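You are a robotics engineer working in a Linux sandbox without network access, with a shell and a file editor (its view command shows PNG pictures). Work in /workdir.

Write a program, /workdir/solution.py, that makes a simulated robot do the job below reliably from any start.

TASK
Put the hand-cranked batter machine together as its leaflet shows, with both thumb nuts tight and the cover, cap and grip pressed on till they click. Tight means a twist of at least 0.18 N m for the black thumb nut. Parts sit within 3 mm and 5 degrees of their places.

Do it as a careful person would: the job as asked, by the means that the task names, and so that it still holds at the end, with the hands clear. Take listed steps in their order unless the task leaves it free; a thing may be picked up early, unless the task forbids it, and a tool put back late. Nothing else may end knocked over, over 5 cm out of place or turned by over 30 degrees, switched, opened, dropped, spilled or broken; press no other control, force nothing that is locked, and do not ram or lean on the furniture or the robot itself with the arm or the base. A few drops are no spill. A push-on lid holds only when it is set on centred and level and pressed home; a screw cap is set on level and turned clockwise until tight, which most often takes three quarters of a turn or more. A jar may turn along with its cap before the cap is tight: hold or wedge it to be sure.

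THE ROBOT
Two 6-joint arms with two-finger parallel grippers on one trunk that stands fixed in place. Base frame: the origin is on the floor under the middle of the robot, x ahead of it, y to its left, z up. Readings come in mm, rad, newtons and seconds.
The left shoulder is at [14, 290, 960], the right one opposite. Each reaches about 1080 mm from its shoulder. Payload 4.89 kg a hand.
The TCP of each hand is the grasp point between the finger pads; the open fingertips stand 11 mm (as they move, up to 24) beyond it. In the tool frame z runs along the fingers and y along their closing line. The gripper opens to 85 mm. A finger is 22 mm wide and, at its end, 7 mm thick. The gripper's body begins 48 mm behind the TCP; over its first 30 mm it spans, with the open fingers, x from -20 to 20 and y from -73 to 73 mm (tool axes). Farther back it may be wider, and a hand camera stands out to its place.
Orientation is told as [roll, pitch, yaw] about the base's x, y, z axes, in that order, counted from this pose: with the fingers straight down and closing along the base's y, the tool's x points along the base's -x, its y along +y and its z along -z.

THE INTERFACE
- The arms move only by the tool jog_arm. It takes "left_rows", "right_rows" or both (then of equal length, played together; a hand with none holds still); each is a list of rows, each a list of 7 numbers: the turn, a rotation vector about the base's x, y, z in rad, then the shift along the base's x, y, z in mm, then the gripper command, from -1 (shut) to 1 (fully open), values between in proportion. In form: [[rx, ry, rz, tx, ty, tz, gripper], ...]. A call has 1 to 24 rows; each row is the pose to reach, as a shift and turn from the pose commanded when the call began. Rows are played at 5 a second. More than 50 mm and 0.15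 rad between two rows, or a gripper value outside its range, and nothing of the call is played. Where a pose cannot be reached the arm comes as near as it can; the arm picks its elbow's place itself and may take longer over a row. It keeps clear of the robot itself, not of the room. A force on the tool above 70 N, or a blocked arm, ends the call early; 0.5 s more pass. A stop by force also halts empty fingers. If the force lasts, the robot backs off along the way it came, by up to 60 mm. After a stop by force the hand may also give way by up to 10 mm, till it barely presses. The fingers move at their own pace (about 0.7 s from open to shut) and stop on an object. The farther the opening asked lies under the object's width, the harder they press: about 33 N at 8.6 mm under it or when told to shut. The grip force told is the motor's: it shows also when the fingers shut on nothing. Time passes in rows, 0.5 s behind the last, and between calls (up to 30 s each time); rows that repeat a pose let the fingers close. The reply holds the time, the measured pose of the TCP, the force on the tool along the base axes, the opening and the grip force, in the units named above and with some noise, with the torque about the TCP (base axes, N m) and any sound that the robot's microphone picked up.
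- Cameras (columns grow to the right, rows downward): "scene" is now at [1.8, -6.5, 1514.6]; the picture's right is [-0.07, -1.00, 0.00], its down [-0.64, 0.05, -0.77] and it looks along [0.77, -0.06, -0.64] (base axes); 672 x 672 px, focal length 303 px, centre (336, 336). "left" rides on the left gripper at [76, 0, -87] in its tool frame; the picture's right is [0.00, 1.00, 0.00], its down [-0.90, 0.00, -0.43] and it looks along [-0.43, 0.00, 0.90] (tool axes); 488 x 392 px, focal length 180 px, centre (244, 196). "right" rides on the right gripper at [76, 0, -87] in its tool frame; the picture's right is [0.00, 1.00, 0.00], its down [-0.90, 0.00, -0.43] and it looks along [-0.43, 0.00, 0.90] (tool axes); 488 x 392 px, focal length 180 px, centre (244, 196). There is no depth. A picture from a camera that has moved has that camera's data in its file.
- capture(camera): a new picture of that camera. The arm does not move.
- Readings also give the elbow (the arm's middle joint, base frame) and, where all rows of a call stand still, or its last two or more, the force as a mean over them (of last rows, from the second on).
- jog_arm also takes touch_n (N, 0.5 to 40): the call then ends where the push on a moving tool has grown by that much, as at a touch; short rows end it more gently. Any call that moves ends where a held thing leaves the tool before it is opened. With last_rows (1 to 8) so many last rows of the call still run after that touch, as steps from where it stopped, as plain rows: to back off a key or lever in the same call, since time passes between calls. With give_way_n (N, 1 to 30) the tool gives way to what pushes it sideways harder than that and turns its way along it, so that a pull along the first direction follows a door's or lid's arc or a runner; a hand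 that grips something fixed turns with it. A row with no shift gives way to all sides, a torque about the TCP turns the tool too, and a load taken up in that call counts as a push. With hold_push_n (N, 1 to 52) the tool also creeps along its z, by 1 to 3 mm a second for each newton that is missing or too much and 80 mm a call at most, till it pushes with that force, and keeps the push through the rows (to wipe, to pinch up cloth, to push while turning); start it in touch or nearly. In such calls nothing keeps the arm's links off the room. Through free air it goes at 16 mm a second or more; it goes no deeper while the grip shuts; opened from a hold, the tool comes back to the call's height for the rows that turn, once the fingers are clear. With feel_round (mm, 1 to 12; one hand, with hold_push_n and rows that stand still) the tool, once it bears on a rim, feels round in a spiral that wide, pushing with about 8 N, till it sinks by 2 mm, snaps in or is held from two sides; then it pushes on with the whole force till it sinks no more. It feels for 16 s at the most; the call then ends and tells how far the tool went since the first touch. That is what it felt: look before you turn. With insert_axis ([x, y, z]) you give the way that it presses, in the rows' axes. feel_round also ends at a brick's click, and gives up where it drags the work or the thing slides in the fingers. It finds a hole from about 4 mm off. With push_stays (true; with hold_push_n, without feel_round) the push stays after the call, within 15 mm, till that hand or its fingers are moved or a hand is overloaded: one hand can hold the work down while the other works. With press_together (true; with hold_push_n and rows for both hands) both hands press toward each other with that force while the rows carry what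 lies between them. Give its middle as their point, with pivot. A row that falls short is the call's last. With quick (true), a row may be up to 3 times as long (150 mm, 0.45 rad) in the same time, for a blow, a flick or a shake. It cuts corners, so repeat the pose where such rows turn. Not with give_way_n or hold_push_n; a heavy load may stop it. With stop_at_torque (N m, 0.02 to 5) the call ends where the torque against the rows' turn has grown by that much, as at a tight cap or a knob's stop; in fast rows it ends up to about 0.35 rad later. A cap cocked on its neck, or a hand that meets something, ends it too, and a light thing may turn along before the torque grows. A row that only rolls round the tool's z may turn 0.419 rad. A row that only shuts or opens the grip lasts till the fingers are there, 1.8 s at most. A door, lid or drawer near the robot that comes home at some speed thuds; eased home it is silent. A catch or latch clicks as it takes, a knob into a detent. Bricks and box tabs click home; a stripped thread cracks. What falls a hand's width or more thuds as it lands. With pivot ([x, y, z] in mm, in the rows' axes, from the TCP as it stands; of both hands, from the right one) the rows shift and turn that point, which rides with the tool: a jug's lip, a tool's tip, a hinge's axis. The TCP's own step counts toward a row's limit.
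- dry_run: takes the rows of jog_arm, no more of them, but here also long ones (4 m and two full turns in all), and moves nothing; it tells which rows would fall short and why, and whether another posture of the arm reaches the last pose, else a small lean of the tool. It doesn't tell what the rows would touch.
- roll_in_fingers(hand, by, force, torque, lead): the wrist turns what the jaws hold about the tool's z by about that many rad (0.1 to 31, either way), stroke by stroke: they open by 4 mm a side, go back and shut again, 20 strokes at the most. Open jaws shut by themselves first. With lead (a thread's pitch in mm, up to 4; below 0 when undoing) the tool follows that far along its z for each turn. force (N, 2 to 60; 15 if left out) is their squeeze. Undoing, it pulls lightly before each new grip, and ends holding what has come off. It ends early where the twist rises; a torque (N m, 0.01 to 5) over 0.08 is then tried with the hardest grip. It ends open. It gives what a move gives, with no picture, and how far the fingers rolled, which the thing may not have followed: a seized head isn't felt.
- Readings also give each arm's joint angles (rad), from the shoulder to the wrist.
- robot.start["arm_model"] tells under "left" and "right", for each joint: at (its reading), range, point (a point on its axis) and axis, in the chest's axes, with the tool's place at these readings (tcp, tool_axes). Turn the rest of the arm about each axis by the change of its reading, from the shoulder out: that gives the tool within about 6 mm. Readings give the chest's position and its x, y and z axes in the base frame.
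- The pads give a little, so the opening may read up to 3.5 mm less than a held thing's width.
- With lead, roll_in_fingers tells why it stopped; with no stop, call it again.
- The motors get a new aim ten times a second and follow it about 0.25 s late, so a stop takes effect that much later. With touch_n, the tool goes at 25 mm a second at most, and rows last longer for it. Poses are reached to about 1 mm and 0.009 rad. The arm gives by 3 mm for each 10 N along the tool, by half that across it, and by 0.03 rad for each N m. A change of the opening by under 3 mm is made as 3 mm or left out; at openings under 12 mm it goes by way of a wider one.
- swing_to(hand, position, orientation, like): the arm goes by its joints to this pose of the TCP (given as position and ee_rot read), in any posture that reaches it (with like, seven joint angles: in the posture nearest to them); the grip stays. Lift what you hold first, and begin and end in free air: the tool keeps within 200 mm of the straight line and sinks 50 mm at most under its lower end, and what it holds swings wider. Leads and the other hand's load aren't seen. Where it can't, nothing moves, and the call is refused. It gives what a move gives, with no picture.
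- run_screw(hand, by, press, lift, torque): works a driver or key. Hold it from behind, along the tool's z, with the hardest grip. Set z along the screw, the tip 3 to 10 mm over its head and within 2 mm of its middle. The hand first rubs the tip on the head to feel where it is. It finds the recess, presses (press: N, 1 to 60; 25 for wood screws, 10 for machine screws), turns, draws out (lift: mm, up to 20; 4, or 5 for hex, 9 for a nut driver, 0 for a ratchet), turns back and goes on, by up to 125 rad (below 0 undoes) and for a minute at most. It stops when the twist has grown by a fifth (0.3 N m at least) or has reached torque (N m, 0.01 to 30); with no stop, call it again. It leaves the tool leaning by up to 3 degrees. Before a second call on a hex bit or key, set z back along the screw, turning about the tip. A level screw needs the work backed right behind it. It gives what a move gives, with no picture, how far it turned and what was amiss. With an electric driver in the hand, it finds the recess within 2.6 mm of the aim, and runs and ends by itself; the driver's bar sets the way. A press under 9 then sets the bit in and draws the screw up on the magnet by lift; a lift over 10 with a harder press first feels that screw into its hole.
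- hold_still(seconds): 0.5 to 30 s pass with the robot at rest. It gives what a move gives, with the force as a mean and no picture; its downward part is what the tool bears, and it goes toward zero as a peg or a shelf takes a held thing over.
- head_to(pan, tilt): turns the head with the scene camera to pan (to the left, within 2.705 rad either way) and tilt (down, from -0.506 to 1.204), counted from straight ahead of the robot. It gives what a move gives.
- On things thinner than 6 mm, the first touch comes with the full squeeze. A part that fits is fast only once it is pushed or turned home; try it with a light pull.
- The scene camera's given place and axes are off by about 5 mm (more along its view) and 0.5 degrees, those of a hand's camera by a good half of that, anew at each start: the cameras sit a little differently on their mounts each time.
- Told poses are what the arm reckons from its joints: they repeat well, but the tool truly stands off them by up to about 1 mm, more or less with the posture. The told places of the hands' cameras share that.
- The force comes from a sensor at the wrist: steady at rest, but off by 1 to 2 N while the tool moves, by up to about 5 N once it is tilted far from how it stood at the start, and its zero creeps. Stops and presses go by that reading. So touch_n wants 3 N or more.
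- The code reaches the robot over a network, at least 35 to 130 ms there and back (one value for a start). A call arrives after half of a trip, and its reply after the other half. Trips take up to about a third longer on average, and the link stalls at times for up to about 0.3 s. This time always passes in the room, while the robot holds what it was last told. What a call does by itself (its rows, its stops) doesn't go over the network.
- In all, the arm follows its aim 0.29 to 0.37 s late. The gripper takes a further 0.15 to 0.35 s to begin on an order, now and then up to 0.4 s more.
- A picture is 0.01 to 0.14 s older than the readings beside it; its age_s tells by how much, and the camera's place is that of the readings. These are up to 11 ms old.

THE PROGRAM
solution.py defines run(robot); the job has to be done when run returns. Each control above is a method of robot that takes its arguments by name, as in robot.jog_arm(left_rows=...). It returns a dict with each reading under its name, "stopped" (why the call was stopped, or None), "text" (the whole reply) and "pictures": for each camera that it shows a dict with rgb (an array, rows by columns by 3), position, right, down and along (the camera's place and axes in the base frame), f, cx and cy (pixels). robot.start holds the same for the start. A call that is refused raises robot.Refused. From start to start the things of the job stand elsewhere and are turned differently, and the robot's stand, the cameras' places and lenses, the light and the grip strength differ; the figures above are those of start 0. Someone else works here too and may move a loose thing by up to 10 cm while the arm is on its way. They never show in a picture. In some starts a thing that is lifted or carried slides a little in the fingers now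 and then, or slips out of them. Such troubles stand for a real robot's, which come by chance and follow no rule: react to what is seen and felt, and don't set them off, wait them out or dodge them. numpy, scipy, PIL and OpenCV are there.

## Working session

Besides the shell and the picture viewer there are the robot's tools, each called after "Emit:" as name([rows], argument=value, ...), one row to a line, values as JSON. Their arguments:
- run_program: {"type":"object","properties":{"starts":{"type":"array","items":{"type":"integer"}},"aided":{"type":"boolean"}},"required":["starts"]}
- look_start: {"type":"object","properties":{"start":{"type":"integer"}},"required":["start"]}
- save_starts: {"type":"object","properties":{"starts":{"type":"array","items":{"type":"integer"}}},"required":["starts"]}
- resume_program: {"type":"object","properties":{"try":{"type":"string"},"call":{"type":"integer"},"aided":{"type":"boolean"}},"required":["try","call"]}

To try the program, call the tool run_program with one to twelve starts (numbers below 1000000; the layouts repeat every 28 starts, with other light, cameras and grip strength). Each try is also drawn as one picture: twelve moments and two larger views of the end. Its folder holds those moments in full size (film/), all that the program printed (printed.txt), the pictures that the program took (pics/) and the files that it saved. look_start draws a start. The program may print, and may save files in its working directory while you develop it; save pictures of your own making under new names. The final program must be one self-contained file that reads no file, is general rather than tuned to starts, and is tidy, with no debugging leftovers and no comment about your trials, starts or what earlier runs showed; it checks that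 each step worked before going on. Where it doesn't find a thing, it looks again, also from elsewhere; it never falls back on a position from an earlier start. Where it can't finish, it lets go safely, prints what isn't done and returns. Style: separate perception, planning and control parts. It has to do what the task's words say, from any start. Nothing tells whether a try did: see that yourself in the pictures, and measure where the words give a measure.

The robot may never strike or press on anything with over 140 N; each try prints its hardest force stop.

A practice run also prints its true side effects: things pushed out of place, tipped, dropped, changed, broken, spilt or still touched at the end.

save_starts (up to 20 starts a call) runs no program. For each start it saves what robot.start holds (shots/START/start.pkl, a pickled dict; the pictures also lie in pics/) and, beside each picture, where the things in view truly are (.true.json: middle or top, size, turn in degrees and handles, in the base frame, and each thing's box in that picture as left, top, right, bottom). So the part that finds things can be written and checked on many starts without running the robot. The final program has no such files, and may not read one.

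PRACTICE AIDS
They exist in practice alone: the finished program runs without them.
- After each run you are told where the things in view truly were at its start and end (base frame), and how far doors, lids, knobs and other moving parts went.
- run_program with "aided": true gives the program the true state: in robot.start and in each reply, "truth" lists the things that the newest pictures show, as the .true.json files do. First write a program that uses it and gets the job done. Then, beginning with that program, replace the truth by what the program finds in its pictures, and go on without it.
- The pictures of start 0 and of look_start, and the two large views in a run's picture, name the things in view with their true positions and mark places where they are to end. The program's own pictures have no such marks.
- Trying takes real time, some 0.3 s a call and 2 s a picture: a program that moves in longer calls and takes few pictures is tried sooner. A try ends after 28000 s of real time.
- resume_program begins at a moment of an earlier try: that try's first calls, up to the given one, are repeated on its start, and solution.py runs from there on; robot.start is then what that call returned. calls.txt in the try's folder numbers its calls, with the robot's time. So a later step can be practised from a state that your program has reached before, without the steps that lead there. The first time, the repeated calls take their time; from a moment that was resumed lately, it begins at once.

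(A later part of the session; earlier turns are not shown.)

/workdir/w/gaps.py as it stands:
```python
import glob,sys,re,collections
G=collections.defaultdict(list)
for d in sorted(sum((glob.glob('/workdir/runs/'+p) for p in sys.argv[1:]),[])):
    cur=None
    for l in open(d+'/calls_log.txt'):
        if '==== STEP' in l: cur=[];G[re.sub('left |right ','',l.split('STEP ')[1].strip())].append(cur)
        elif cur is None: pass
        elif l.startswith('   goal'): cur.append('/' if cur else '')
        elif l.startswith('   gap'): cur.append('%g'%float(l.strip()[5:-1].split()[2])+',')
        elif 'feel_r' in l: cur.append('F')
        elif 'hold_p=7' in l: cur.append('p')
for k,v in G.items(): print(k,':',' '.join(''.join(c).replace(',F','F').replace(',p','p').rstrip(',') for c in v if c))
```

```bash
cd /workdir && cat src/a_geometry.py src/b_vision.py | tail -c +29501; cat src/c_finding.py
```

```text
# ======================================================================================
# Perception: finding the things on the table and keeping track of them
# ======================================================================================

# What each thing is spotted by: the height and colour of its widest face, and that face's period.
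FACES = {"stand": (BASE_TOP, "green", 180), "bowl": (91, "cream", 0), "bridge": (PLATE, "green", 180),
         "holder": (HOLDER_TOP, "wood", 180), "large gear": (12, "red", 20), "small gear": (12, "gold", 40),
         "nut": (9, "black", 0), "grip": (22, "brown", 0), "cap": (7, "red", 0), "cover": (27, "clear", 180),
         "crank": (CRANK_TOP, "steel", 360)}
FALLEN_FACES = {"fallen beater": (5, "white", 360), "fallen grip": (12, "brown", 360),
                "fallen nut": (14, "black", 180), "fallen cap": (10, "red", 180)}
GEAR_DISCS = {"small gear": 13.0, "large gear": 27.0}
TURNS_TO_TRY = {"small gear": (40, 6), "large gear": (20, 6), "fallen beater": (30, 10), "fallen grip": (360, 40),
                "fallen nut": (180, 20), "fallen cap": (180, 20)}     # their span in degrees, and how many
FOUND, SEEN = 0.15, 0.3

# Red (1) and green (-1) spots of the leaflet's print: across the sheet, and up it.
LEAFLET_SPOTS = np.array([
    [-66, 18, 1], [-164, 22, 1], [150, 48, 1], [50, 76, 1], [-10, 88, 1], [50, 134, 1], [152, 146, 1], [-64, 48, 1],
    [-194, 24, -1], [70, 26, -1], [186, 34, -1], [116, 36, -1], [20, 38, -1], [116, 62, -1], [186, 62, -1],
    [-136, 110, -1], [-36, 110, -1], [166, 110, -1], [46, 112, -1], [-174, 118, -1]])


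def ground_grid(cell, height):
    x, y = np.meshgrid(*(np.arange(low, high, cell) for low, high in WORK_AREA.T))
    return np.stack([x, y, np.full_like(x, height)], -1)


def along_outline(outline, step):
    """Points at even steps round a closed outline."""
    closed = np.r_[outline, outline[:1]]
    lengths = np.r_[0, np.cumsum(np.linalg.norm(np.diff(closed, axis=0), axis=1))]
    stations = np.linspace(0, lengths[-1], max(4, int(lengths[-1] / step)), endpoint=False)
    return np.stack([np.interp(stations, lengths, column) for column in closed.T], -1)


def complex_slope(image):
    return (ndimage.gaussian_filter(image, (0.8, 0.8, 0), order=(0, 1, 0))
            + 1j * ndimage.gaussian_filter(image, (0.8, 0.8, 0), order=(1, 0, 0)))


def face_pattern(outlines, half):
    """Kernels for a face, given in cells: its area against its surround, and its edges' directions."""
    area = np.zeros((2 * half + 1, 2 * half + 1), np.float32)
    cv2.fillPoly(area, [np.round(outlines[0] + half).astype(np.int32)], 1)
    surround = cv2.dilate(area, np.ones((7, 7))) - cv2.dilate(area, np.ones((3, 3)))
    edges = np.zeros(area.shape, np.complex64)
    for outline in outlines:
        points = along_outline(outline, 0.5)
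        tangents = unit(np.roll(points, -1, 0) - np.roll(points, 1, 0)) @ [1, 1j]
        cols, rows = np.round(points + half).astype(int).T
        np.add.at(edges, (rows, cols), -tangents ** 2)
    edges /= np.abs(edges).sum()
    return area / area.sum() - surround / surround.sum(), edges.real, edges.imag


def spot(view, kind, foot, count=3):
    """The likeliest upright poses of a part anywhere in the view, each with a score up to 1."""
    height, colour, period = (FACES | FALLEN_FACES)[kind]
    outlines = min(SHAPES[kind], key=lambda piece: abs(piece[0] - height) - 0.1 * piece[2])[3]
    if kind in GEAR_DISCS:
        outlines, period = [arc(GEAR_DISCS[kind])], 0
    middle = (outlines[0].max(0) + outlines[0].min(0)) / 2
    radius = np.linalg.norm(outlines[0] - middle, axis=1).max()
    cell = 3.0 if radius > 50 else 2.0
    grid = ground_grid(cell, foot + height)
    pixels = view.project(grid)
    shown = view.shows(pixels)
    slope = complex_slope(sample(view.channels, pixels))
    edges = (slope ** 2).sum(2) / ((np.abs(slope) ** 2).sum(2) + 0.025 ** 2) * shown
    likeness = view.likeness(colour, pixels) * shown
    if kind == "fallen beater":
        likeness = ndimage.grey_closing(likeness, 8)
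    layers = (0 * likeness, 2 * edges.real * likeness, 2 * edges.imag * likeness) if colour == "steel" \
        else (likeness, edges.real, edges.imag)
    yaws = -np.arange(0, max(period * DEG, 1e-6), 3 * cell / radius)
    scores = np.array([sum(cv2.filter2D(layer.astype(np.float32), -1, kernel, borderType=cv2.BORDER_CONSTANT)
                           for layer, kernel in zip(layers, face_pattern(
                               [(line - middle) @ pose(yaw=yaw)[:2, :2].T / cell for line in outlines],
                               int(radius / cell) + 5))) for yaw in yaws]) / 2
    best = scores.max(0)
    rows, cols = np.nonzero((best == ndimage.maximum_filter(best, 2 * int(radius / cell) + 1)) & (best > 0.25))
    places = sorted(zip(best[rows, cols], rows, cols), reverse=True)[:count]
    return [(pose(*grid[row, col, :2], foot, yaws[scores[:, row, col].argmax()]) @ pose(*-middle), float(score))
            for score, row, col in places]


def upright(kind, height=0.0):
    """The spread of a fit that keeps a part upright."""
    return 5, 5, height, 0, 0, 0 if kind in (*ROUND, "beater") else 0.1


def locate(view, part, others, reach=5.0, yaws=(0.0,), spread=None):
    """A part's pose near where it is thought to be, and how sure the picture makes that (0 to 1)."""
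    if part.shape() != part.kind:
        resting = RESTING[part.shape()]
        frame, quality = locate(view, Part(part.shape(), part.pose @ inverse(resting)), others, reach, yaws)
        return frame @ resting, quality
    frame, _ = search(view, part, others, reach, yaws)
    frame, support = refine([view], part.at(frame), others, spread or upright(part.kind))
    edges = Edges(view, part.at(frame), others, most=200)
    return frame, support * min(1.0, 2 * edges.colouring(frame))


def trial_turns(shape):
    """The turns to try on a shape whose yaw is known only roughly."""
    span, count = TURNS_TO_TRY.get(shape, (0, 1))
    return (np.arange(count) - count // 2) * span / count * DEG


def align_square(view, gear):
    """Of the poses that leave a gear's teeth as they are, the one that also fits its square."""
    x, y = np.meshgrid(*[np.arange(-10, 10.1, 0.5)] * 2)
    height = HUB_TOP + 5 if gear.kind == "large gear" else FACES[gear.kind][0]
    patch = sample(view.channels, view.project(carry(gear.pose, np.stack([x, y, 0 * x + height], -1))))
    slope = complex_slope(patch)[np.hypot(x, y) < 7.5]
    angle = np.angle((slope ** 4 / (np.abs(slope) ** 3 + 1e-12)).sum()) / 4
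    turns = np.arange(-4, 5) * FACES[gear.kind][2] * DEG
    note("square", round(angle / DEG, 1))
    frame = gear.pose @ pose(yaw=turns[np.argmin(np.abs(wrap(turns - angle, np.pi / 2)))])
    return frame @ pose(yaw=np.pi) if gear.kind == "large gear" and yaw_of(frame) > 0 else frame


def shows_bore(view, part):
    """Whether a standing nut or cap has a dark hole where its closed top should be."""
    rings = np.insert([arc(2.5), arc(6.5)], 2, CORNERS[part.kind][:, 2].max(), axis=2)
    middle, around = sample(view.rgb[..., 0], view.project(carry(part.pose, rings)))
    note("bore %.2f" % (middle.min() / np.median(around)))
    return middle.min() < 0.55 * np.median(around)


def locate_gripped(view, part, others):
    """A part's pose once the fingers have shut on it, which squares flat sides up with the pads."""
    yaws = [yaw for yaw in trial_turns(part.shape()) if abs(yaw) < 0.5]
    if part.kind == "large gear":
        yaws = (0, np.pi / 2 if part.pose[0, 0] < 0 else -np.pi / 2)
    frame, quality = locate(view, part, others, 4.0, yaws)
    note("gripped", part.kind, fmt(frame), "q %.2f" % quality, "nominal", fmt(part.pose))
    return align_square(view, part.at(frame)) if part.kind == "small gear" else frame


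def likeliest_slip(edges, frame, pivot, spread, count):
    """The best of so many random slips about the pivot: the part's pose after it, and its score."""
    draws = np.random.default_rng(0).normal(size=(count, 6))
    points, scores = carry(inverse(pivot), edges.points), []
    for slips in np.split(draws * spread, count // 500):
        moved = np.einsum("nij,pj->pni", Rotation.from_rotvec(slips[:, 3:]).as_matrix(), points) + slips[:, :3]
        scores.append(np.tanh(edges.strength(edges.view.project(carry(frame @ pivot, moved))) / 0.06).sum(0))
    scores = np.concatenate(scores) - 1.5 * (draws ** 2).sum(1)
    slip = draws[scores.argmax()] * spread
    return frame @ pivot @ motion(slip[:3], slip[3:]) @ inverse(pivot), scores.max()


def locate_carried(view, part, others, width):
    """A held part's pose: the one that it had, unless the picture shows that it has slid or tipped."""
    pivot = inverse(part.pose) @ pose(*carry(view.tool, (0, 0, fingertip(width) - 6)), yaw_of(view.tool))
    droop = 0.08 if part.kind == "bowl" else 0.004
    firm, slid, tipped = np.array([(0.4, 0.3, 0.4, 0.004, 0.004, 0.004), (0.6, 0.3, 5, 0.004, 0.004, 0.004),
                                   (1.5, 0.4, 5, droop, 0.1, 0.004)])
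    edges = Edges(view, part, others, most=400)
    if len(edges.points) < 15:
        return part.pose
    result, (_, best) = part.pose, likeliest_slip(edges, part.pose, pivot, firm, 1000)
    for spread, count, lead in ((slid, 2000, 8), (tipped, 15000, 10 if part.kind == "beater" else 22)):
        frame, score = likeliest_slip(edges, part.pose, pivot, spread, count)
        note("carried" if lead == 8 else "  or", part.kind, fmt(part.pose), "->", fmt(frame), "n %d from %.0f to %.0f" % (len(edges.points), best, score))
        if score > best + lead:
            result, best = refine([view], part.at(frame), others, spread / 2, pivot, (5, 3, 2, 1.5))[0], score
    return result


class Find(NamedTuple):
    """A shape in a pose, with its score in the best view and the support that all views give it."""
    shape: Part
    score: float
    support: float


def find_shape(views, shape, foot):
    """The likeliest find of a shape at this height anywhere in the views, or None."""
    spots = [(score * unit(view.camera[:3, 3] - frame[:3, 3])[2], view, frame)
             for view in views for frame, score in spot(view, shape, foot)]
    best, found = FOUND, None
    for score, view, frame in sorted(spots, key=lambda each: -each[0]):
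        if score > best:
            frame, quality = locate(view, Part(shape, frame), [], yaws=trial_turns(shape))
            if score * quality > best:
                best, found = score * quality, Part(shape, frame)
    return found and Find(found, best, refine(views, found, [], upright(shape))[1])


def find_part(views, part):
    """A loose part's pose, or None; one that a hand has gone for may have fallen over, or onto something."""
    feet = (REST_TOP, 0.0) if part.kind == "bridge" else (0.0, BASE_TOP)
    ways = [(part.kind, feet[0], 1.15)]
    if part.handled or part.kind == "grip":
        ways += [(part.kind, feet[1], 1.0), (f"fallen {part.kind}", 0.0, 1.0)]
    finds = [(find.score * find.support * favour, find) for shape, foot, favour in ways
             if shape in FACES | FALLEN_FACES and (find := find_shape(views, shape, TABLE + foot))]
    note("found", part.kind, *("| %s %s %.2f %.2f" % (f.shape.kind[:6], fmt(f.shape.pose), f.score, f.support) for _, f in finds))
    if not finds:
        return None
    _, (shape, _, support) = max(finds, key=lambda each: each[0])
    if part.handled and shape.kind == part.kind:
        propped, better = refine(views, shape, [], (5, 5, 5, 0.15, 0.15, 0.05), reaches=(5, 4, 3, 2, 1.5))
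        note("found propped", fmt(propped), round(better, 2))
        if better > support + 0.2:
            return propped
    return shape.pose @ RESTING[shape.kind] if shape.kind == part.kind or support > 0.5 else None


def find_leaflet(views):
    """The pose of the middle of the leaflet's lower edge, or None."""
    across, up, sign = LEAFLET_SPOTS.T
    spots = np.c_[across, up * np.sin(LEAFLET_LEAN), up * np.cos(LEAFLET_LEAN)]
    places = ground_grid(6.0, TABLE).reshape(-1, 3)
    best = (0.3, None)
    for yaw in np.arange(-130, -49, 2) * DEG:
        points = places[:, None] + carry(pose(yaw=yaw), spots)
        total, count = 0.0, 0.0
        for view in views:
            pixels = view.project(points)
            shown = view.shows(pixels)
            total = total + np.clip(sample(view.channels[..., 1], pixels) * sign / 0.08, -1, 1) * shown
            count = count + shown
        agreement = total / np.maximum(count, 1)
        scores = np.minimum(agreement[:, sign > 0].mean(1), agreement[:, sign < 0].mean(1))
        if scores.max() > best[0]:
            best = (scores.max(), pose(*places[scores.argmax()], yaw))
    note("leaflet", best[0])
    return best[1]


class Bench:
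    """What is known of the things on the table."""

    def __init__(self):
        self.leaflet = Part("leaflet", None)
        self.parts = [self.leaflet] + [Part(kind, None) for kind in (*FACES, "nut", "small gear")]
        self.machine = self.of_kind("stand")

    def of_kind(self, kind):
        return [part for part in self.parts if part.kind == kind]

    def loose(self, kind):
        return [part for part in self.of_kind(kind) if part not in self.machine]

    def others(self, *left_out):
        return [part for part in self.parts if part.pose is not None and part not in left_out]

    def landmark(self):
        """The part that tells best where the machine stands."""
        return [part for part in self.machine if part.kind in ("stand", "bridge")][-1]

    def move(self, part, frame):
        """Notes a part's new pose, and those of its riders."""
        for rider in self.parts:
            if rider.base is part:
                self.move(rider, frame @ inverse(part.pose) @ rider.pose)
        part.pose = frame

    def move_machine(self, landmark_pose):
        stand = self.machine[0]
        self.move(stand, landmark_pose @ inverse(self.landmark().pose) @ stand.pose)

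    def sight(self, view, part, reach=8.0, yaws=(0.0,)):
        """Corrects a part's pose from a close view; tells whether it is there."""
        frame, quality = locate(view, part, self.others(part), reach, yaws)
        note("sight", part.kind, fmt(frame), "q %.2f moved %.1f" % (quality, distance(frame, part.pose)))
        if quality > SEEN and part is self.landmark():
            self.move_machine(frame)
        elif quality > SEEN:
            self.move(part, frame)
        return quality > SEEN

    def sight_machine(self, view, load):
        """Tells whether the machine is still there; a held bridge hides too much of it to correct its pose by."""
        mark = self.landmark()
        if load.kind == "bridge":
            return locate(view, mark, self.others(mark))[1] > SEEN
        return self.sight(view, mark)

    def sight_crank(self, view, crank):
        """Notes how far the crank has turned on its axle, from which it droops a little."""
        level = pose(*self.landmark().pose[:2, 3], crank.pose[2, 3], yaw_of(crank.pose))
        crank.pose, _ = locate(view, crank.at(level @ motion(turn=(0, CRANK_DROOP, 0))), self.others(crank), 0.0,
                               np.arange(-30, 31, 1.5) * DEG, (0, 0, 0, 0, 0, 0.1))
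        note("crank", fmt(crank.pose), "q %.2f" % _)

    def survey(self, views):
        """Finds the things anew, the large ones first; gives those that the views don't show."""
        if self.leaflet.pose is None:
            self.leaflet.pose = find_leaflet(views)
        if self.leaflet.pose is None:
            return list(self.parts)
        loose = [part for kind in FACES for part in sorted(self.loose(kind), key=lambda part: part.handled)]
        loose += [part for part in self.loose("beater") if part.handled]
        missing, hiding = [], [self.leaflet]
        for part in [self.landmark(), *loose]:
            for view, thing in itertools.product(views, hiding):
                view.mask_part(thing)
            laden = part in self.machine and len(self.machine) > 1
            frame = self.find_machine(views) if laden else find_part(views, part)
            if frame is None and part.base in (None, *self.machine, *missing):
                missing.append(part)
            hiding = self.enter(part, frame) if frame is not None else []
        return missing

    def find_machine(self, views):
        """The pose of the landmark, which the parts on it partly hide; or None."""
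        mark, best = self.landmark(), (SEEN, None)
        views = sorted(views, key=lambda view: distance(view.camera, mark.pose))[:2]
        spots = [frame for view in views for frame, _ in spot(view, mark.kind, mark.pose[2, 3])]
        for start in [mark.pose] + [frame for frame in spots if distance(frame, mark.pose) < 150]:
            start = min((start, start @ pose(yaw=np.pi)), key=lambda frame: angle_between(frame, mark.pose))
            rest = [part.at(start @ inverse(mark.pose) @ part.pose) for part in self.machine if part is not mark]
            frame, _ = search(views[0], mark.at(start), rest, 20.0, np.arange(-10, 11, 2) * DEG)
            frame, support = refine(views, mark.at(frame), rest, upright(mark.kind))
            best = max(best, (support, frame), key=lambda find: find[0])
        note("machine", round(best[0], 2), best[1] is not None and fmt(best[1]))
        return best[1]

    def enter(self, part, frame):
        """Notes a part that was found; gives it together with what belongs to it."""
        if part.pose is None:
            part.pose = frame
            if part.kind == "holder":
                self.parts += [Part("beater", frame @ pose(x, 0, HOLDER_TOP), part) for x in (-SLOT_X, SLOT_X)]
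            if part.kind == "bridge":
                self.parts.append(Part("rest", at_height(frame, TABLE)))
        if part in self.machine:
            self.move_machine(frame)
            return self.machine[1:] if part.kind == "bridge" else self.machine
        self.move(part, frame)
        part.base = None
        return [each for each in self.parts if part in (each, each.base)]
```

```bash
cd /workdir && cat src/d_planning.py; diff -r src w/src_029 && echo same
```

```text
# ======================================================================================
# Planning: the steps, the grasps, and the ways over the things on the table
# ======================================================================================

class Step(NamedTuple):
    """A step of the leaflet: a kind of part goes to an offset from the part of an earlier step."""
    name: str
    kind: str
    base: str
    offset: np.ndarray


STEPS = [
    Step("bowl", "bowl", "stand", pose(z=BASE_TOP)),
    Step("bridge", "bridge", "stand", pose(z=SHOULDER)),
    Step("left thumb nut", "nut", "bridge", pose(-POST_X, 0, PLATE)),
    Step("right thumb nut", "nut", "bridge", pose(POST_X, 0, PLATE)),
    Step("left beater", "beater", "bridge", pose(-SLOT_X, 0, PLATE)),
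    Step("right beater", "beater", "bridge", pose(SLOT_X, 0, PLATE)),
    Step("left small gear", "small gear", "left beater", pose(z=COLLAR, yaw=np.pi)),
    Step("right small gear", "small gear", "right beater", pose(z=COLLAR)),
    Step("large gear", "large gear", "bridge", pose(z=PLATE)),
    Step("cover", "cover", "bridge", pose(z=PLATE)),
    Step("crank", "crank", "large gear", pose(z=HUB_TOP)),
    Step("cap", "cap", "large gear", pose(0.3, 0, CAP_FOOT)),
    Step("grip", "grip", "crank", pose(CRANK_LENGTH, 0, CRANK_TOP)),
]


class Seat(NamedTuple):
    """How a kind of part goes in."""
    entry: float            # the height over its place at which it meets its seat
    rest: float = 0.0       # the height at which it rests until it is screwed or pressed home
    stand_off: float = 0.0  # the share of the camera's way to the seat that the hand goes for a look
    slack: float = 1.8      # how far above its rest it may stop and yet be in
    feel: float = 4.0       # how widely it may feel round without dragging its seat along


SEATS = {"bowl": Seat(8, stand_off=1.0), "bridge": Seat(22, stand_off=0.4), "nut": Seat(12, rest=7.5),
         "beater": Seat(BLADE), "small gear": Seat(20, slack=3.0), "large gear": Seat(15, stand_off=0.3),
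         "cover": Seat(25, rest=1.3, stand_off=0.6), "crank": Seat(20, slack=3.5),
         "cap": Seat(11, rest=1.5, slack=3.0), "grip": Seat(21, rest=3.0, slack=4.0, feel=2.0)}


class Pinch(NamedTuple):
    """A place to take a part by."""
    width: float            # between the fingers
    tips: tuple             # where the fingers end, in the frame of its shape
    yaws: tuple = (0,)      # of the hand on the part, in degrees; each also turned by half a turn
    leans: tuple = (0,)     # in degrees; each either way
    flare: float = 0.0      # of the wall between the fingers, in degrees

    def holds(self):
        """The tool's poses in that frame; leaning fingers take the part nearer to their lower corner."""
        for yaw, flip, lean in itertools.product(self.yaws, (0, np.pi), np.unique(np.outer(self.leans, (DEG, -DEG)))):
            aside = np.clip(13 * np.sin(lean), -6, 6)
            yield (motion(self.tips + (11 - abs(aside)) * abs(np.sin(lean)) * UP, (self.flare * DEG, 0, 0))
                   @ tool_pose(0, 0, 0, yaw * DEG + flip, lean) @ pose(-aside, 0, -fingertip(self.width)))


# The surest pinch comes first.
PINCHES = {
    "bowl": [Pinch(4, (0, -77, 69), flare=4.5)],
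    "bridge": [Pinch(74, (0, 0, -5), leans=(0, 10)), Pinch(74, (0, 0, 1.5))],
    "nut": [Pinch(27.5, (0, 0, 4)), Pinch(27.5, (0, 0, 7.5)), Pinch(27.5, (0, 0, 3), leans=(10, 20, 35))],
    "beater": [Pinch(10, (0, 0, 5.5), (0, 90), (0, 10, 20, 30))],
    "small gear": [Pinch(31, (0, 0, 2), tuple(range(10, 180, 20)), (0, 10, 20, 35))],
    "large gear": [Pinch(10, (0, 0, 30), (0, 90), (0, 10, 25))],
    "cover": [Pinch(68.5, (0, 0, 8), (0, 12, -12), (0, 15)), Pinch(68.5, (0, 0, 14), (0, 24, -24), (0, 15, 25)),
              *(Pinch(42, (x, 0, 10), leans=(0, 15, 25)) for x in (-SLOT_X - 2, SLOT_X + 2))],
    "crank": [Pinch(15, (25, 0, 1.5), leans=(0, 10, 20)), Pinch(24, (0, 0, 1.5), (0, 15, -15), (0, 10, 20)),
              Pinch(8, (CRANK_LENGTH, 0, 11), (0, 30, 60, 90, 120, 150), (0, 15))],
    "cap": [Pinch(19, (0, 0, 2.5), leans=(0, 10, 20, 28, 40))],
    "grip": [Pinch(25, (0, 0, 14), leans=(0, 15, 25))],
    "fallen beater": [Pinch(10, (81, 0, 2), leans=(0, 12, 24, 33, 47))],
    "fallen grip": [Pinch(25, (6.5, 0, 2), leans=(0, 15, 24, 33, 42))],
    **{f"{way} {kind}": [Pinch(width, (0, 0, 2), leans=(0, 12, 22, 38, 52))]
       for way in ("fallen", "upturned") for kind, width in (("nut", 27.5), ("cap", 19))},
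}
QUARTER_TURNED = {"upturned nut": "fallen nut", "fallen nut": "nut", "upturned cap": "fallen cap", "fallen cap": "cap"}
SIDES = {"left": 1, "right": -1}
WIDE_OPEN, LONGEST_STRETCH, WIDEST_ROLL = 85.0, 805.0, 2.9


def rest_pose(side):
    return tool_pose(520, 400 * SIDES[side], 1030)


def survey_poses(round_number):
    """Places from which to look over the table; each round looks from somewhere else."""
    shift, sideways, yaw = [(0, 0, 0), (-70, -60, 0.5), (-20, 70, -0.5)][round_number]
    return [(side, tool_pose(x + shift, y + sideways, 1030, yaw)) for side, x, y in
            (("right", 780, -150), ("right", 880, -350), ("left", 800, 20), ("left", 780, 200))]


class Posture:
    """The arm behind a tool pose: its heading, stretch and last joint's roll, and its wrist's links."""

    def __init__(self, side, tool):
        shoulder = np.array([60, 420 * SIDES[side], 960])
        wrist = carry(tool, (0, 0, -242))
        x, y, _ = wrist - shoulder
        self.heading = np.arctan2(y, x) + SIDES[side] * np.arcsin(min(1, 134 / np.hypot(x, y)))
        across = pose(yaw=self.heading)[:3, 1]
        link = unit(np.cross(tool[:3, 2], across))
        corner = wrist - 100 * link
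        forearm = corner + 134 * SIDES[side] * across
        self.stretch = np.linalg.norm(forearm - shoulder)
        self.roll = abs(np.arctan2(link @ tool[:3, 1], -link @ tool[:3, 0]))
        self.reachable = (300 < self.stretch < LONGEST_STRETCH and self.roll < WIDEST_ROLL
                          and abs(tool[:3, 2] @ across) < 0.8)
        self.links = np.linspace([wrist, corner, forearm], [corner, forearm, 0.7 * forearm + 0.3 * shoulder],
                                 4).reshape(-1, 3)


@functools.lru_cache
def hand_spheres(width):
    """Points on the gripper and its camera, and spheres that fill its body: rows of x, y, z and radius."""
    points = [(x, *point) for half, corners in hand_links(width) for x in (-half, 0, half)
              for point in along_outline(cv2.convexHull(np.float32(corners))[:, 0], 8)]
    for low, high in (((66, -14, -118), (101, 14, -83)), ((-55, -16, -120), (-32, 16, -82))):
        points += itertools.product(*np.linspace(low, high, 4).T)
    return np.array([(*point, 0) for point in points] + [(0, 0, z, 40) for z in range(-220, -99, 20)])


@functools.lru_cache
def surface(kind):
    points = np.array([(*point, z) for z, _, _, outlines in SHAPES[kind] for point in along_outline(outlines[0], 8)])
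    return points[np.unique(points // 8, axis=0, return_index=True)[1]]


class Hand(NamedTuple):
    """A hand as the planner sees it: its opening, and the surface of its load in the tool frame."""
    side: str
    width: float
    load: np.ndarray = np.zeros((0, 3))


class Terrain:
    """The things on the table as solid down to it, with the distance to them from all places above it."""

    CELL, HEIGHT = np.array([4.0, 4.0, 2.0]), 300.0
    ORIGIN = np.r_[WORK_AREA[0], TABLE]

    def __init__(self, parts):
        ground = np.full(((WORK_AREA[1] - WORK_AREA[0] + [120, 0]) / self.CELL[:2]).astype(int), -1, np.float32)
        lines = [(carry(part.pose, np.c_[line, np.full(len(line), z)]) - self.ORIGIN) / self.CELL
                 for part in parts for z, _, _, outlines in SHAPES[part.kind] for line in outlines]
        for line in sorted(lines, key=lambda line: line[:, 2].max()):
            cv2.fillPoly(ground, [np.round(line[:, 1::-1]).astype(np.int32)], float(line[:, 2].max()) + 0.5)
        free = np.arange(self.HEIGHT / self.CELL[2]) > ground[..., None]
        self.space = ndimage.distance_transform_edt(free, sampling=self.CELL)

    def spheres(self, hand, tool):
        own, links = hand_spheres(round(hand.width)), Posture(hand.side, tool).links
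        return (np.r_[carry(tool, np.r_[own[:, :3], hand.load]), links],
                np.r_[own[:, 3], np.zeros(len(hand.load)), np.full(len(links), 55)])

    def gaps(self, points):
        index = np.clip(np.round((points - self.ORIGIN) / self.CELL), 0, np.array(self.space.shape) - 1).astype(int)
        return self.space[tuple(index.T)] + np.maximum(points[:, 2] - TABLE - self.HEIGHT, 0)

    def room(self, hand, tool):
        """The least distance from the hand and its wrist to any thing; only the fingertips may near the table."""
        points, radii = self.spheres(hand, tool)
        margins = np.maximum(0.1 * np.linalg.norm(points - tool[:3, 3], axis=1) - 4, 0.5)
        return float((self.gaps(points) - radii).min()) if np.all(points[:, 2] - radii > TABLE + margins) else 0.0

    def free_poses(self, shape, near):
        """For each yaw, a part's pose well inside the table's edges, with room about it and near another pose."""
        places = np.array(list(itertools.product(range(670, 830, 15), range(-380, 290, 15), [TABLE])))
        poses = []
        for yaw in (np.arange(90, 271, 15) if shape in FALLEN_FACES else np.arange(0, 360, 15)) * DEG:
            points = places[:, None] + carry(pose(yaw=yaw), surface(shape))
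            room = self.gaps(points.reshape(-1, 3)).reshape(len(places), -1).min(1) * (points[..., 0].min(1) > 600)
            best = np.argmax(np.minimum(room, 55) - 0.08 * np.linalg.norm(places - near[:3, 3], axis=1))
            if room[best] > 8:
                poses.append(pose(*places[best], yaw) @ RESTING[shape])
        return poses

    def lifted(self, hand, tool, margin=25.0):
        """The pose raised until it has a margin to all things and to the table."""
        points, radii = self.spheres(hand, tool)
        lift = max(0.0, TABLE + margin - points[:, 2].min())
        while (self.gaps(points + lift * UP) - radii).min() < margin:
            lift += 4
        return raised(tool, lift)

    def route(self, hand, start, end):
        """Poses that lead from above the start to above the end, bowed towards the robot if need be; or None."""
        yaws, leans = [], []
        for tool in (start, end):
            heading = Posture(hand.side, tool).heading
            yaws.append(heading + wrap(yaw_of(tool @ FINGERS_DOWN) - heading))
            leans.append(inverse(pose(*tool[:3, 3], yaws[-1])) @ tool)
        for margin, bow in itertools.product((25, 14), (0, 60, 130, 220)):
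            shares = np.linspace(0, 1, 2 + int(max((distance(start, end) + 3 * bow) / 15, np.ptp(yaws) / 0.12)))
            line = [pose(-bow * np.sin(np.pi * share)) @ motion(between(start, end, share)[:3, 3])
                    @ pose(yaw=np.interp(share, (0, 1), yaws)) @ between(*leans, share) for share in shares]
            heights = np.array([self.lifted(hand, tool, margin)[2, 3] for tool in line])
            heights = np.minimum(np.maximum.accumulate(heights), np.maximum.accumulate(heights[::-1])[::-1])
            route = [at_height(tool, height) for tool, height in zip(line, ndimage.maximum_filter1d(heights, 3))]
            if all(Posture(hand.side, tool).reachable for tool in route[1:]):
                return route
        return None


class Grasp(NamedTuple):
    """The hand as it comes down, the part's pose, the tool's pose in the part's frame, and the width there."""
    hand: Hand
    frame: np.ndarray
    hold: np.ndarray
    width: float


def awkwardness(terrain, hand, tool, lift):
    """The cost of a pose from which the hand must be able to look down and to rise; infinite where it can't."""
    lean = tilt_of(tool @ FINGERS_DOWN)
    if lean > 70 * DEG or (tool @ NOMINAL_MOUNT - tool)[2, 3] < 15:
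        return np.inf
    low, high = Posture(hand.side, tool), Posture(hand.side, raised(tool, lift))
    if not (low.reachable and high.reachable) or low.roll > WIDEST_ROLL - 0.1:
        return np.inf
    room = terrain.room(hand, tool)
    if room < 3:
        return np.inf
    return (0.01 * max(0, 25 - room) ** 2 + max(0, 9 - room) + 0.5 * low.roll + max(0, high.stretch - 740) / 25
            + 4 * lean + 10 * max(0, lean - 0.9))


def plan_setting(terrain, hand, kind, hold, goals):
    """The cost and the pose of the goal in which a part is best set down, with room to let go."""
    hand = Hand(hand.side, min(WIDE_OPEN, hand.width + 14))
    if not goals or SEATS[kind].rest and not Posture(hand.side, tool_pose(*raised(goals[0], 90)[:3, 3])).reachable:
        return np.inf, None
    clear = 8 if goals[0][2, 3] < TABLE + BASE_TOP - 1 else 20
    return min(((awkwardness(terrain, hand, raised(goal @ hold, clear), SEATS[kind].entry + 30), goal)
                for goal in goals), key=lambda way: way[0])


def plan_look(terrain, hand, kind, hold, goal):
    """The tool's pose for a look at the seat, past the part in the hand."""
    over = terrain.lifted(hand, goal @ hold)
    for share in np.linspace(SEATS[kind].stand_off, 0, 6):
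        tool = terrain.lifted(hand, pose(*share * (goal - over @ NOMINAL_MOUNT)[:2, 3]) @ over)
        if Posture(hand.side, raised(tool, 20)).stretch < LONGEST_STRETCH - 15:
            return tool
    return over


def plan_grasp(others, tools, part, goals):
    """The best grasp that takes a part to one of the goals, or None; tools tells where each hand is now."""
    terrain, shape = Terrain(others), part.shape()
    surroundings = Terrain([other for other in others if other is not part.base]) if part.base else terrain
    ways = []
    for (rank, pinch), side in itertools.product(enumerate(PINCHES[shape]), tools):
        for hold in inverse(RESTING[shape]) @ list(pinch.holds()):
            setting_cost, goal = plan_setting(terrain, Hand(side, pinch.width), part.kind, hold, goals)
            for frame, slack in itertools.product(like_poses(shape, part.pose), (24, 14)):
                hand, tool = Hand(side, min(WIDE_OPEN, pinch.width + slack)), frame @ hold
                cost = (setting_cost + awkwardness(surroundings, hand, tool, BLADE + 30 if part.base else 60)
                        + distance(tools[side], tool) / 400 + 0.6 * angle_between(tools[side], tool))
                if cost < np.inf:
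                    ways.append((cost + 2 * rank - slack / 10, Grasp(hand, frame, hold, pinch.width), goal))
    for _, grasp, goal in sorted(ways, key=lambda way: way[0])[:40]:
        loaded = Hand(grasp.hand.side, grasp.width, carry(inverse(grasp.hold), surface(part.kind)))
        if terrain.route(loaded, grasp.frame @ grasp.hold, goal @ grasp.hold):
            note("plan", shape, grasp.hand[:2], fmt(grasp.frame @ grasp.hold @ FINGERS_DOWN), "room %.0f cost %.1f set" % (surroundings.room(grasp.hand, grasp.frame @ grasp.hold), _), fmt(goal @ grasp.hold @ FINGERS_DOWN))
            return grasp
    return None


def plan_detour(others, tools, part, goals):
    """The poses on a free place by way of which a part has to go, if it can't go straight to the goals.

    A nut or cap that has landed wrongly gets a quarter turn towards upright, where there is room for that.
    """
    terrain, shape = Terrain(others), part.shape()
    detour = terrain.free_poses(QUARTER_TURNED[shape], part.pose) if shape in QUARTER_TURNED else []
    return detour if plan_grasp(others, tools, part, detour or goals) else terrain.free_poses(shape, part.pose)


same
```

```bash
cd /workdir && ls runs | tail -14; d=$(ls -d runs/029*129* | head -1); grep -n -A45 "step nut" $d/printed.txt | cut -c1-200 | head -110; python w/gaps.py '029*' | tail -30
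```

```text
027_start127
028_start123
029_start128
029_start129
029_start130
029_start131
029_start132
029_start133
029_start137
029_start138
029_start140
029_start141
029_start143
029_start151
bowl : 0.6,0.6 0.5,0.5 0.4,0.4 0.3,0.3 0.1,0.1 -0,-0 -0,-0 -0.1,-0.1 0.2,0.2 0.1,0.1 6.8F6.2,/0.1,0.1 -0.1,-0.1
bridge : 21.9F-0.4 3.4F-0.9 0,0 -1,-1 -1.3,-1.3 0,0 -0.1,-0.1 21.7F-0.2 21F-1.5 -1.1,-1.1 0.1,0.1 -1.1,-1.1
thumb nut : -0.2 4.3F0.1 0.4,/0.2,/0.5 4F-0.8 0.3 0.1 0.5 0.3 0.5 2.9F-0.6 3.6F-0.5 0.1 0.3 3.8F-0 0.4 3.6F0.1 4.7F0.3 0.3 3.1F0.5 2.8F-0.3 0.2 -0.3 3.7F0.1 0.2 3.5F0.3
beater : -0.1,-0.1 0.1,0.1 0.2,0.2 4.9F4.7,/0.3,0.3 0.2,0.2 0.1,0.1 -0.3,-0.3 3.4F1.1 0,0 0.2,0.2 0.5,0.5 0.2,0.2 0.1,0.1 0.8p0.8 0.3,0.3 0,0 0.5,0.5 0.3,0.3 0.5,0.5 -0,-0 7.8F0.7 7.4F0.7 0.3,0.3 0.4,0.4
small gear : 0.1,0.1 0.2,0.2 -0.3,-0.3 0,0 0.2,0.2 0,0 1.3p1.3,1.3 0,0 0.2,0.2 0.1,0.1 0.1,0.1 0.5,0.5 0.2,0.2 0.2,0.2 -0.1,-0.1 0.2,0.2 0.1,0.1 0.2,0.2 0,0 19.5F1.3 0.1,0.1 0.2,0.2 -0.4,-0.4 -0.2,-0.2
large gear : 0.2,0.2 0.3,0.3 0.1,0.1 0.5,0.5 0.3,0.3 0.6p0.6,0.6 0.3,0.3 0.4,0.4 0.4,0.4 0.2,0.2 -0.1,-0.1 -0.1,-0.1
cover : 0.6p0.6 0.5 -0.8 -1.1 -1.2 -1 -0.9 -1.3 0.5 0.5 0.6 -0.2
crank : 1.1p1.2,1.2 0.8p1,1 0.9p0.9 1.2p1.2 1.2p1.3,1.3 1.3p1.3,1.3 1.3p1.3 1p1.2,1.2 1.1p1.1,1.1 0.8p0.7,0.7 1.1p1.1,1.1 -0.5,-0.5
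cap : -0.6 -0.1 -0.1 0.2 0.1 0.1 0 0.1 -0 -0.2 0 -0.4
grip : 0.3 0.3 0.3 0.1 0.1 0.2 0.5 -0 0.5 0.3 -0 -0.1
```

```bash
cd /workdir && ls runs/029_start129; cat w/st.sh; cat runs/029_start129/printed.txt | head; bash w/st.sh 029_start129 "left thumb nut" | cut -c1-210 | head -90
```

```text
calls.txt
calls_log.txt
film
film.png
log.pkl
pics
printed.txt
solution.py
#!/bin/bash
# st.sh run "step name" [occurrence] [cols]
awk -v s="==== STEP $2" -v k=${3:-1} '/==== STEP/{on=0} index($0,s){n++; if(n==k)on=1} on' /workdir/runs/$1/calls_log.txt | grep -v "^   found\|^     or " | sed -E "s/ tilt 0(\.0)?( |$)/ /g; s/capture \| //; s/stopped in row [0-9]+ \((left|right) hand\): //; s/'stopped': //; s/ insert=\[0, 0, -1\]//; s/ T [-0-9.]+,[-0-9.]+,/ Tz/; s/ r (-?0(\.00[0-9])?,){2}/ r /; s/ [0-9]+s ([lr]) n/ \1/; s/  +/ /g" | cut -c1-${4:-150}
left thumb nut: it doesn't go in
The batter machine is together.
 ==== STEP left thumb nut
 plan nut ('left', 51.5) 632.7 -3.5 769.2 yaw -45.0 tilt 10.0 room 6 cost 11.3 set 737.0 58.4 903.2 yaw -12.9 tilt 10.0
#49 l1 p 743.4,-43.6,925.7 r -1.522 F 0.1,-0.2,-0.6 Tz0 w85.2 
#50 l1 p 743.4,-43.6,925.8 r -1.522 F -0.4,-0.1,-0.3 Tz0 w52.1 
#51 l9 p 632.1,-4,814.1 r -0.003,-0.173,-0.789 F -0.3,-0.4,0.1 Tz0.03 w52.1 
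#52 capture
 sight nut 634.3 -4.0 740.0 yaw -45.0 q 0.89 moved 1.0
 bore 0.97
#53 l1 p 632.2,-3.4,804.4 r -0.003,-0.173,-0.789 F 0,-0.5,0.5 Tz0.03 w52.1 
#54 l8 touch_=8.0 p 632.6,-3.2,769.6 r -0.003,-0.173,-0.789 F -0.2,-0.3,0.4 Tz0.02 w52.1 
#55 l1 p 632.6,-3.2,769.6 r -0.003,-0.173,-0.78 F 0,-0.2,0.4 Tz0.02 w27.3 
#56 capture
 gripped nut 633.4 -4.5 740.0 yaw -44.6 tilt 0.6 q 0.91 nominal 633.3 -3.8 740.0 yaw -44.6 tilt 0.6
#57 l3 touch_=12.0 p 632.2,-3.2,784 r -0.003,-0.173,-0.78 F 0.2,0,-0.4 Tz0 w27.3 
#58 l10 p 736.9,59.5,938.6 r -0.004,-0.176,-0.484 F -0.2,-0.1,-0.5 Tz0.04 w27.3 
#59 capture
 carried nut 738.0 58.3 909.3 yaw -27.7 -> 738.5 58.1 910.3 yaw -27.8 tilt 0.2 n 95 from 87 to 92
 sight bridge 742.7 -44.1 864.0 yaw -87.8 q 0.69 moved 2.0
 goal 738.7 59.9 874.0 yaw -27.8 tool 736.6 61.5 902.8 yaw -27.8 tilt 10.0
#60 l1 p 736.7,61.3,938.9 r -0.003,-0.176,-0.485 F -0.4,-0.2,-0.2 Tz0.02 w27.3 
#61 l2 p 736.5,61.5,929.7 r -0.003,-0.174,-0.485 F -0.4,-0.3,0 Tz0.04 w27.3 
#62 l12 touch_=5.0 p 736.8,61.2,910.7 r -0.003,-0.176,-0.485 F -0.4,0.1,0.6 Tz0.01 w27.3 {'touch'}
 gap [ 0.2 -0.4 0.4]
#63 l11 hold_p=5.0 p 739.1,62.3,910.7 r 0.004,-0.176,-1.583 F 0.8,-0.7,5.1 Tz0.01 w27.3 
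#64 l2 p 739,62.3,910.7 r 0,-0.174,-1.582 F 0.4,-0.2,1 Tz0.01 w27.3 
#65 l5 touch_=5.0 p 739.2,62.3,917 r 0.001,-0.174,-1.582 F 0.6,-0.4,-0.1 Tz-0.02 w27.3 
#66 l3 touch_=12.0 p 739.1,62.3,929.1 r 0,-0.174,-1.582 F 0.3,-0.1,0.1 Tz-0.01 w27.3 
#67 l10 p 736.9,60.9,942.8 r -0.005,-0.171,-0.487 F -0.2,0.3,-0.2 Tz0.02 w27.3 
#68 capture
 carried nut 738.0 60.2 913.3 yaw -27.9 -> 738.4 60.0 914.4 yaw -28.0 n 94 from 86 to 91
 sight bridge 743.0 -44.2 864.0 yaw -87.7 q 0.73 moved 0.4
 goal 738.9 59.7 874.0 yaw -27.7 tool 736.8 61.4 902.8 yaw -27.7 tilt 10.0
#69 l1 p 736.9,60.9,942.8 r -0.005,-0.171,-0.487 F -0.3,0.1,-0.1 Tz0.01 w27.3 
#70 l2 p 736.6,61.1,930.3 r -0.005,-0.171,-0.487 F -0.1,-0.3,0.3 Tz0.02 w27.3 
#71 l13 touch_=5.0 p 736.7,61.1,910.5 r -0.005,-0.171,-0.487 F 0.1,-0.4,0.3 Tz0.01 w27.3 {'touch'}
 gap [-0.3 -0.3 0.2]
#72 l11 hold_p=5.0 p 739.6,62.6,910.6 r 0.005,-0.18,-1.585 F 1,-0.3,5.4 Tz-0.01 w27.3 
#73 l2 p 739.5,62.6,910.6 r 0.002,-0.178,-1.583 F 0.6,0.1,1.1 Tz0 w27.3 
#74 l5 touch_=5.0 p 739.8,62.4,917 r 0.002,-0.178,-1.583 F 0.3,0.1,0 Tz-0.01 w27.3 
#75 l3 touch_=12.0 p 739.8,62.1,929.9 r -0.005,-0.169,-1.581 F 0.3,-0.2,-0.2 Tz-0.01 w27.3 
#76 l10 p 736.8,60.8,942.7 r -0.004,-0.175,-0.487 F 0.2,0,-0.4 Tz-0.02 w27.3 
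#77 capture
 carried nut 737.6 59.9 913.3 yaw -27.9 tilt 0.1 -> 738.1 59.7 914.4 yaw -28.0 tilt 0.3 n 95 from 87 to 92
 sight bridge 742.6 -44.0 864.0 yaw -87.7 q 0.73 moved 0.4
 goal 738.5 59.9 874.0 yaw -27.7 tool 736.4 61.5 902.8 yaw -27.7 tilt 10.0
#78 l1 p 736.7,60.8,942.7 r -0.004,-0.175,-0.487 F 0,0,0 Tz-0.01 w27.3 
#79 l2 p 736.6,61.1,929.6 r -0.004,-0.173,-0.487 F -0.3,0.2,-0.1 Tz0 w27.3 
#80 l12 touch_=5.0 p 736.7,61.1,910.8 r -0.004,-0.175,-0.487 F 0,0.3,0.9 Tz0.02 w27.3 {'touch'}
 gap [ 0.2 -0.5 0.5]
#81 l11 hold_p=5.0 p 739.4,62.4,910.7 r 0,-0.174,-1.583 F 0.2,-0.3,4.8 Tz-0.01 w27.3 
#82 l2 p 739.3,62.4,910.7 r -0.002,-0.173,-1.581 F 0.2,-0.5,0.6 Tz-0.01 w27.3 
#83 l5 touch_=5.0 p 739.5,62.4,916.7 r 0,-0.174,-1.581 F 0.3,-1,-0.2 Tz-0.02 w27.3 
#84 l3 touch_=12.0 p 739.4,62.3,929.9 r 0,-0.173,-1.581 F 0.4,0,-0.1 Tz-0.02 w27.3 
>> left thumb nut: it doesn't go in
```

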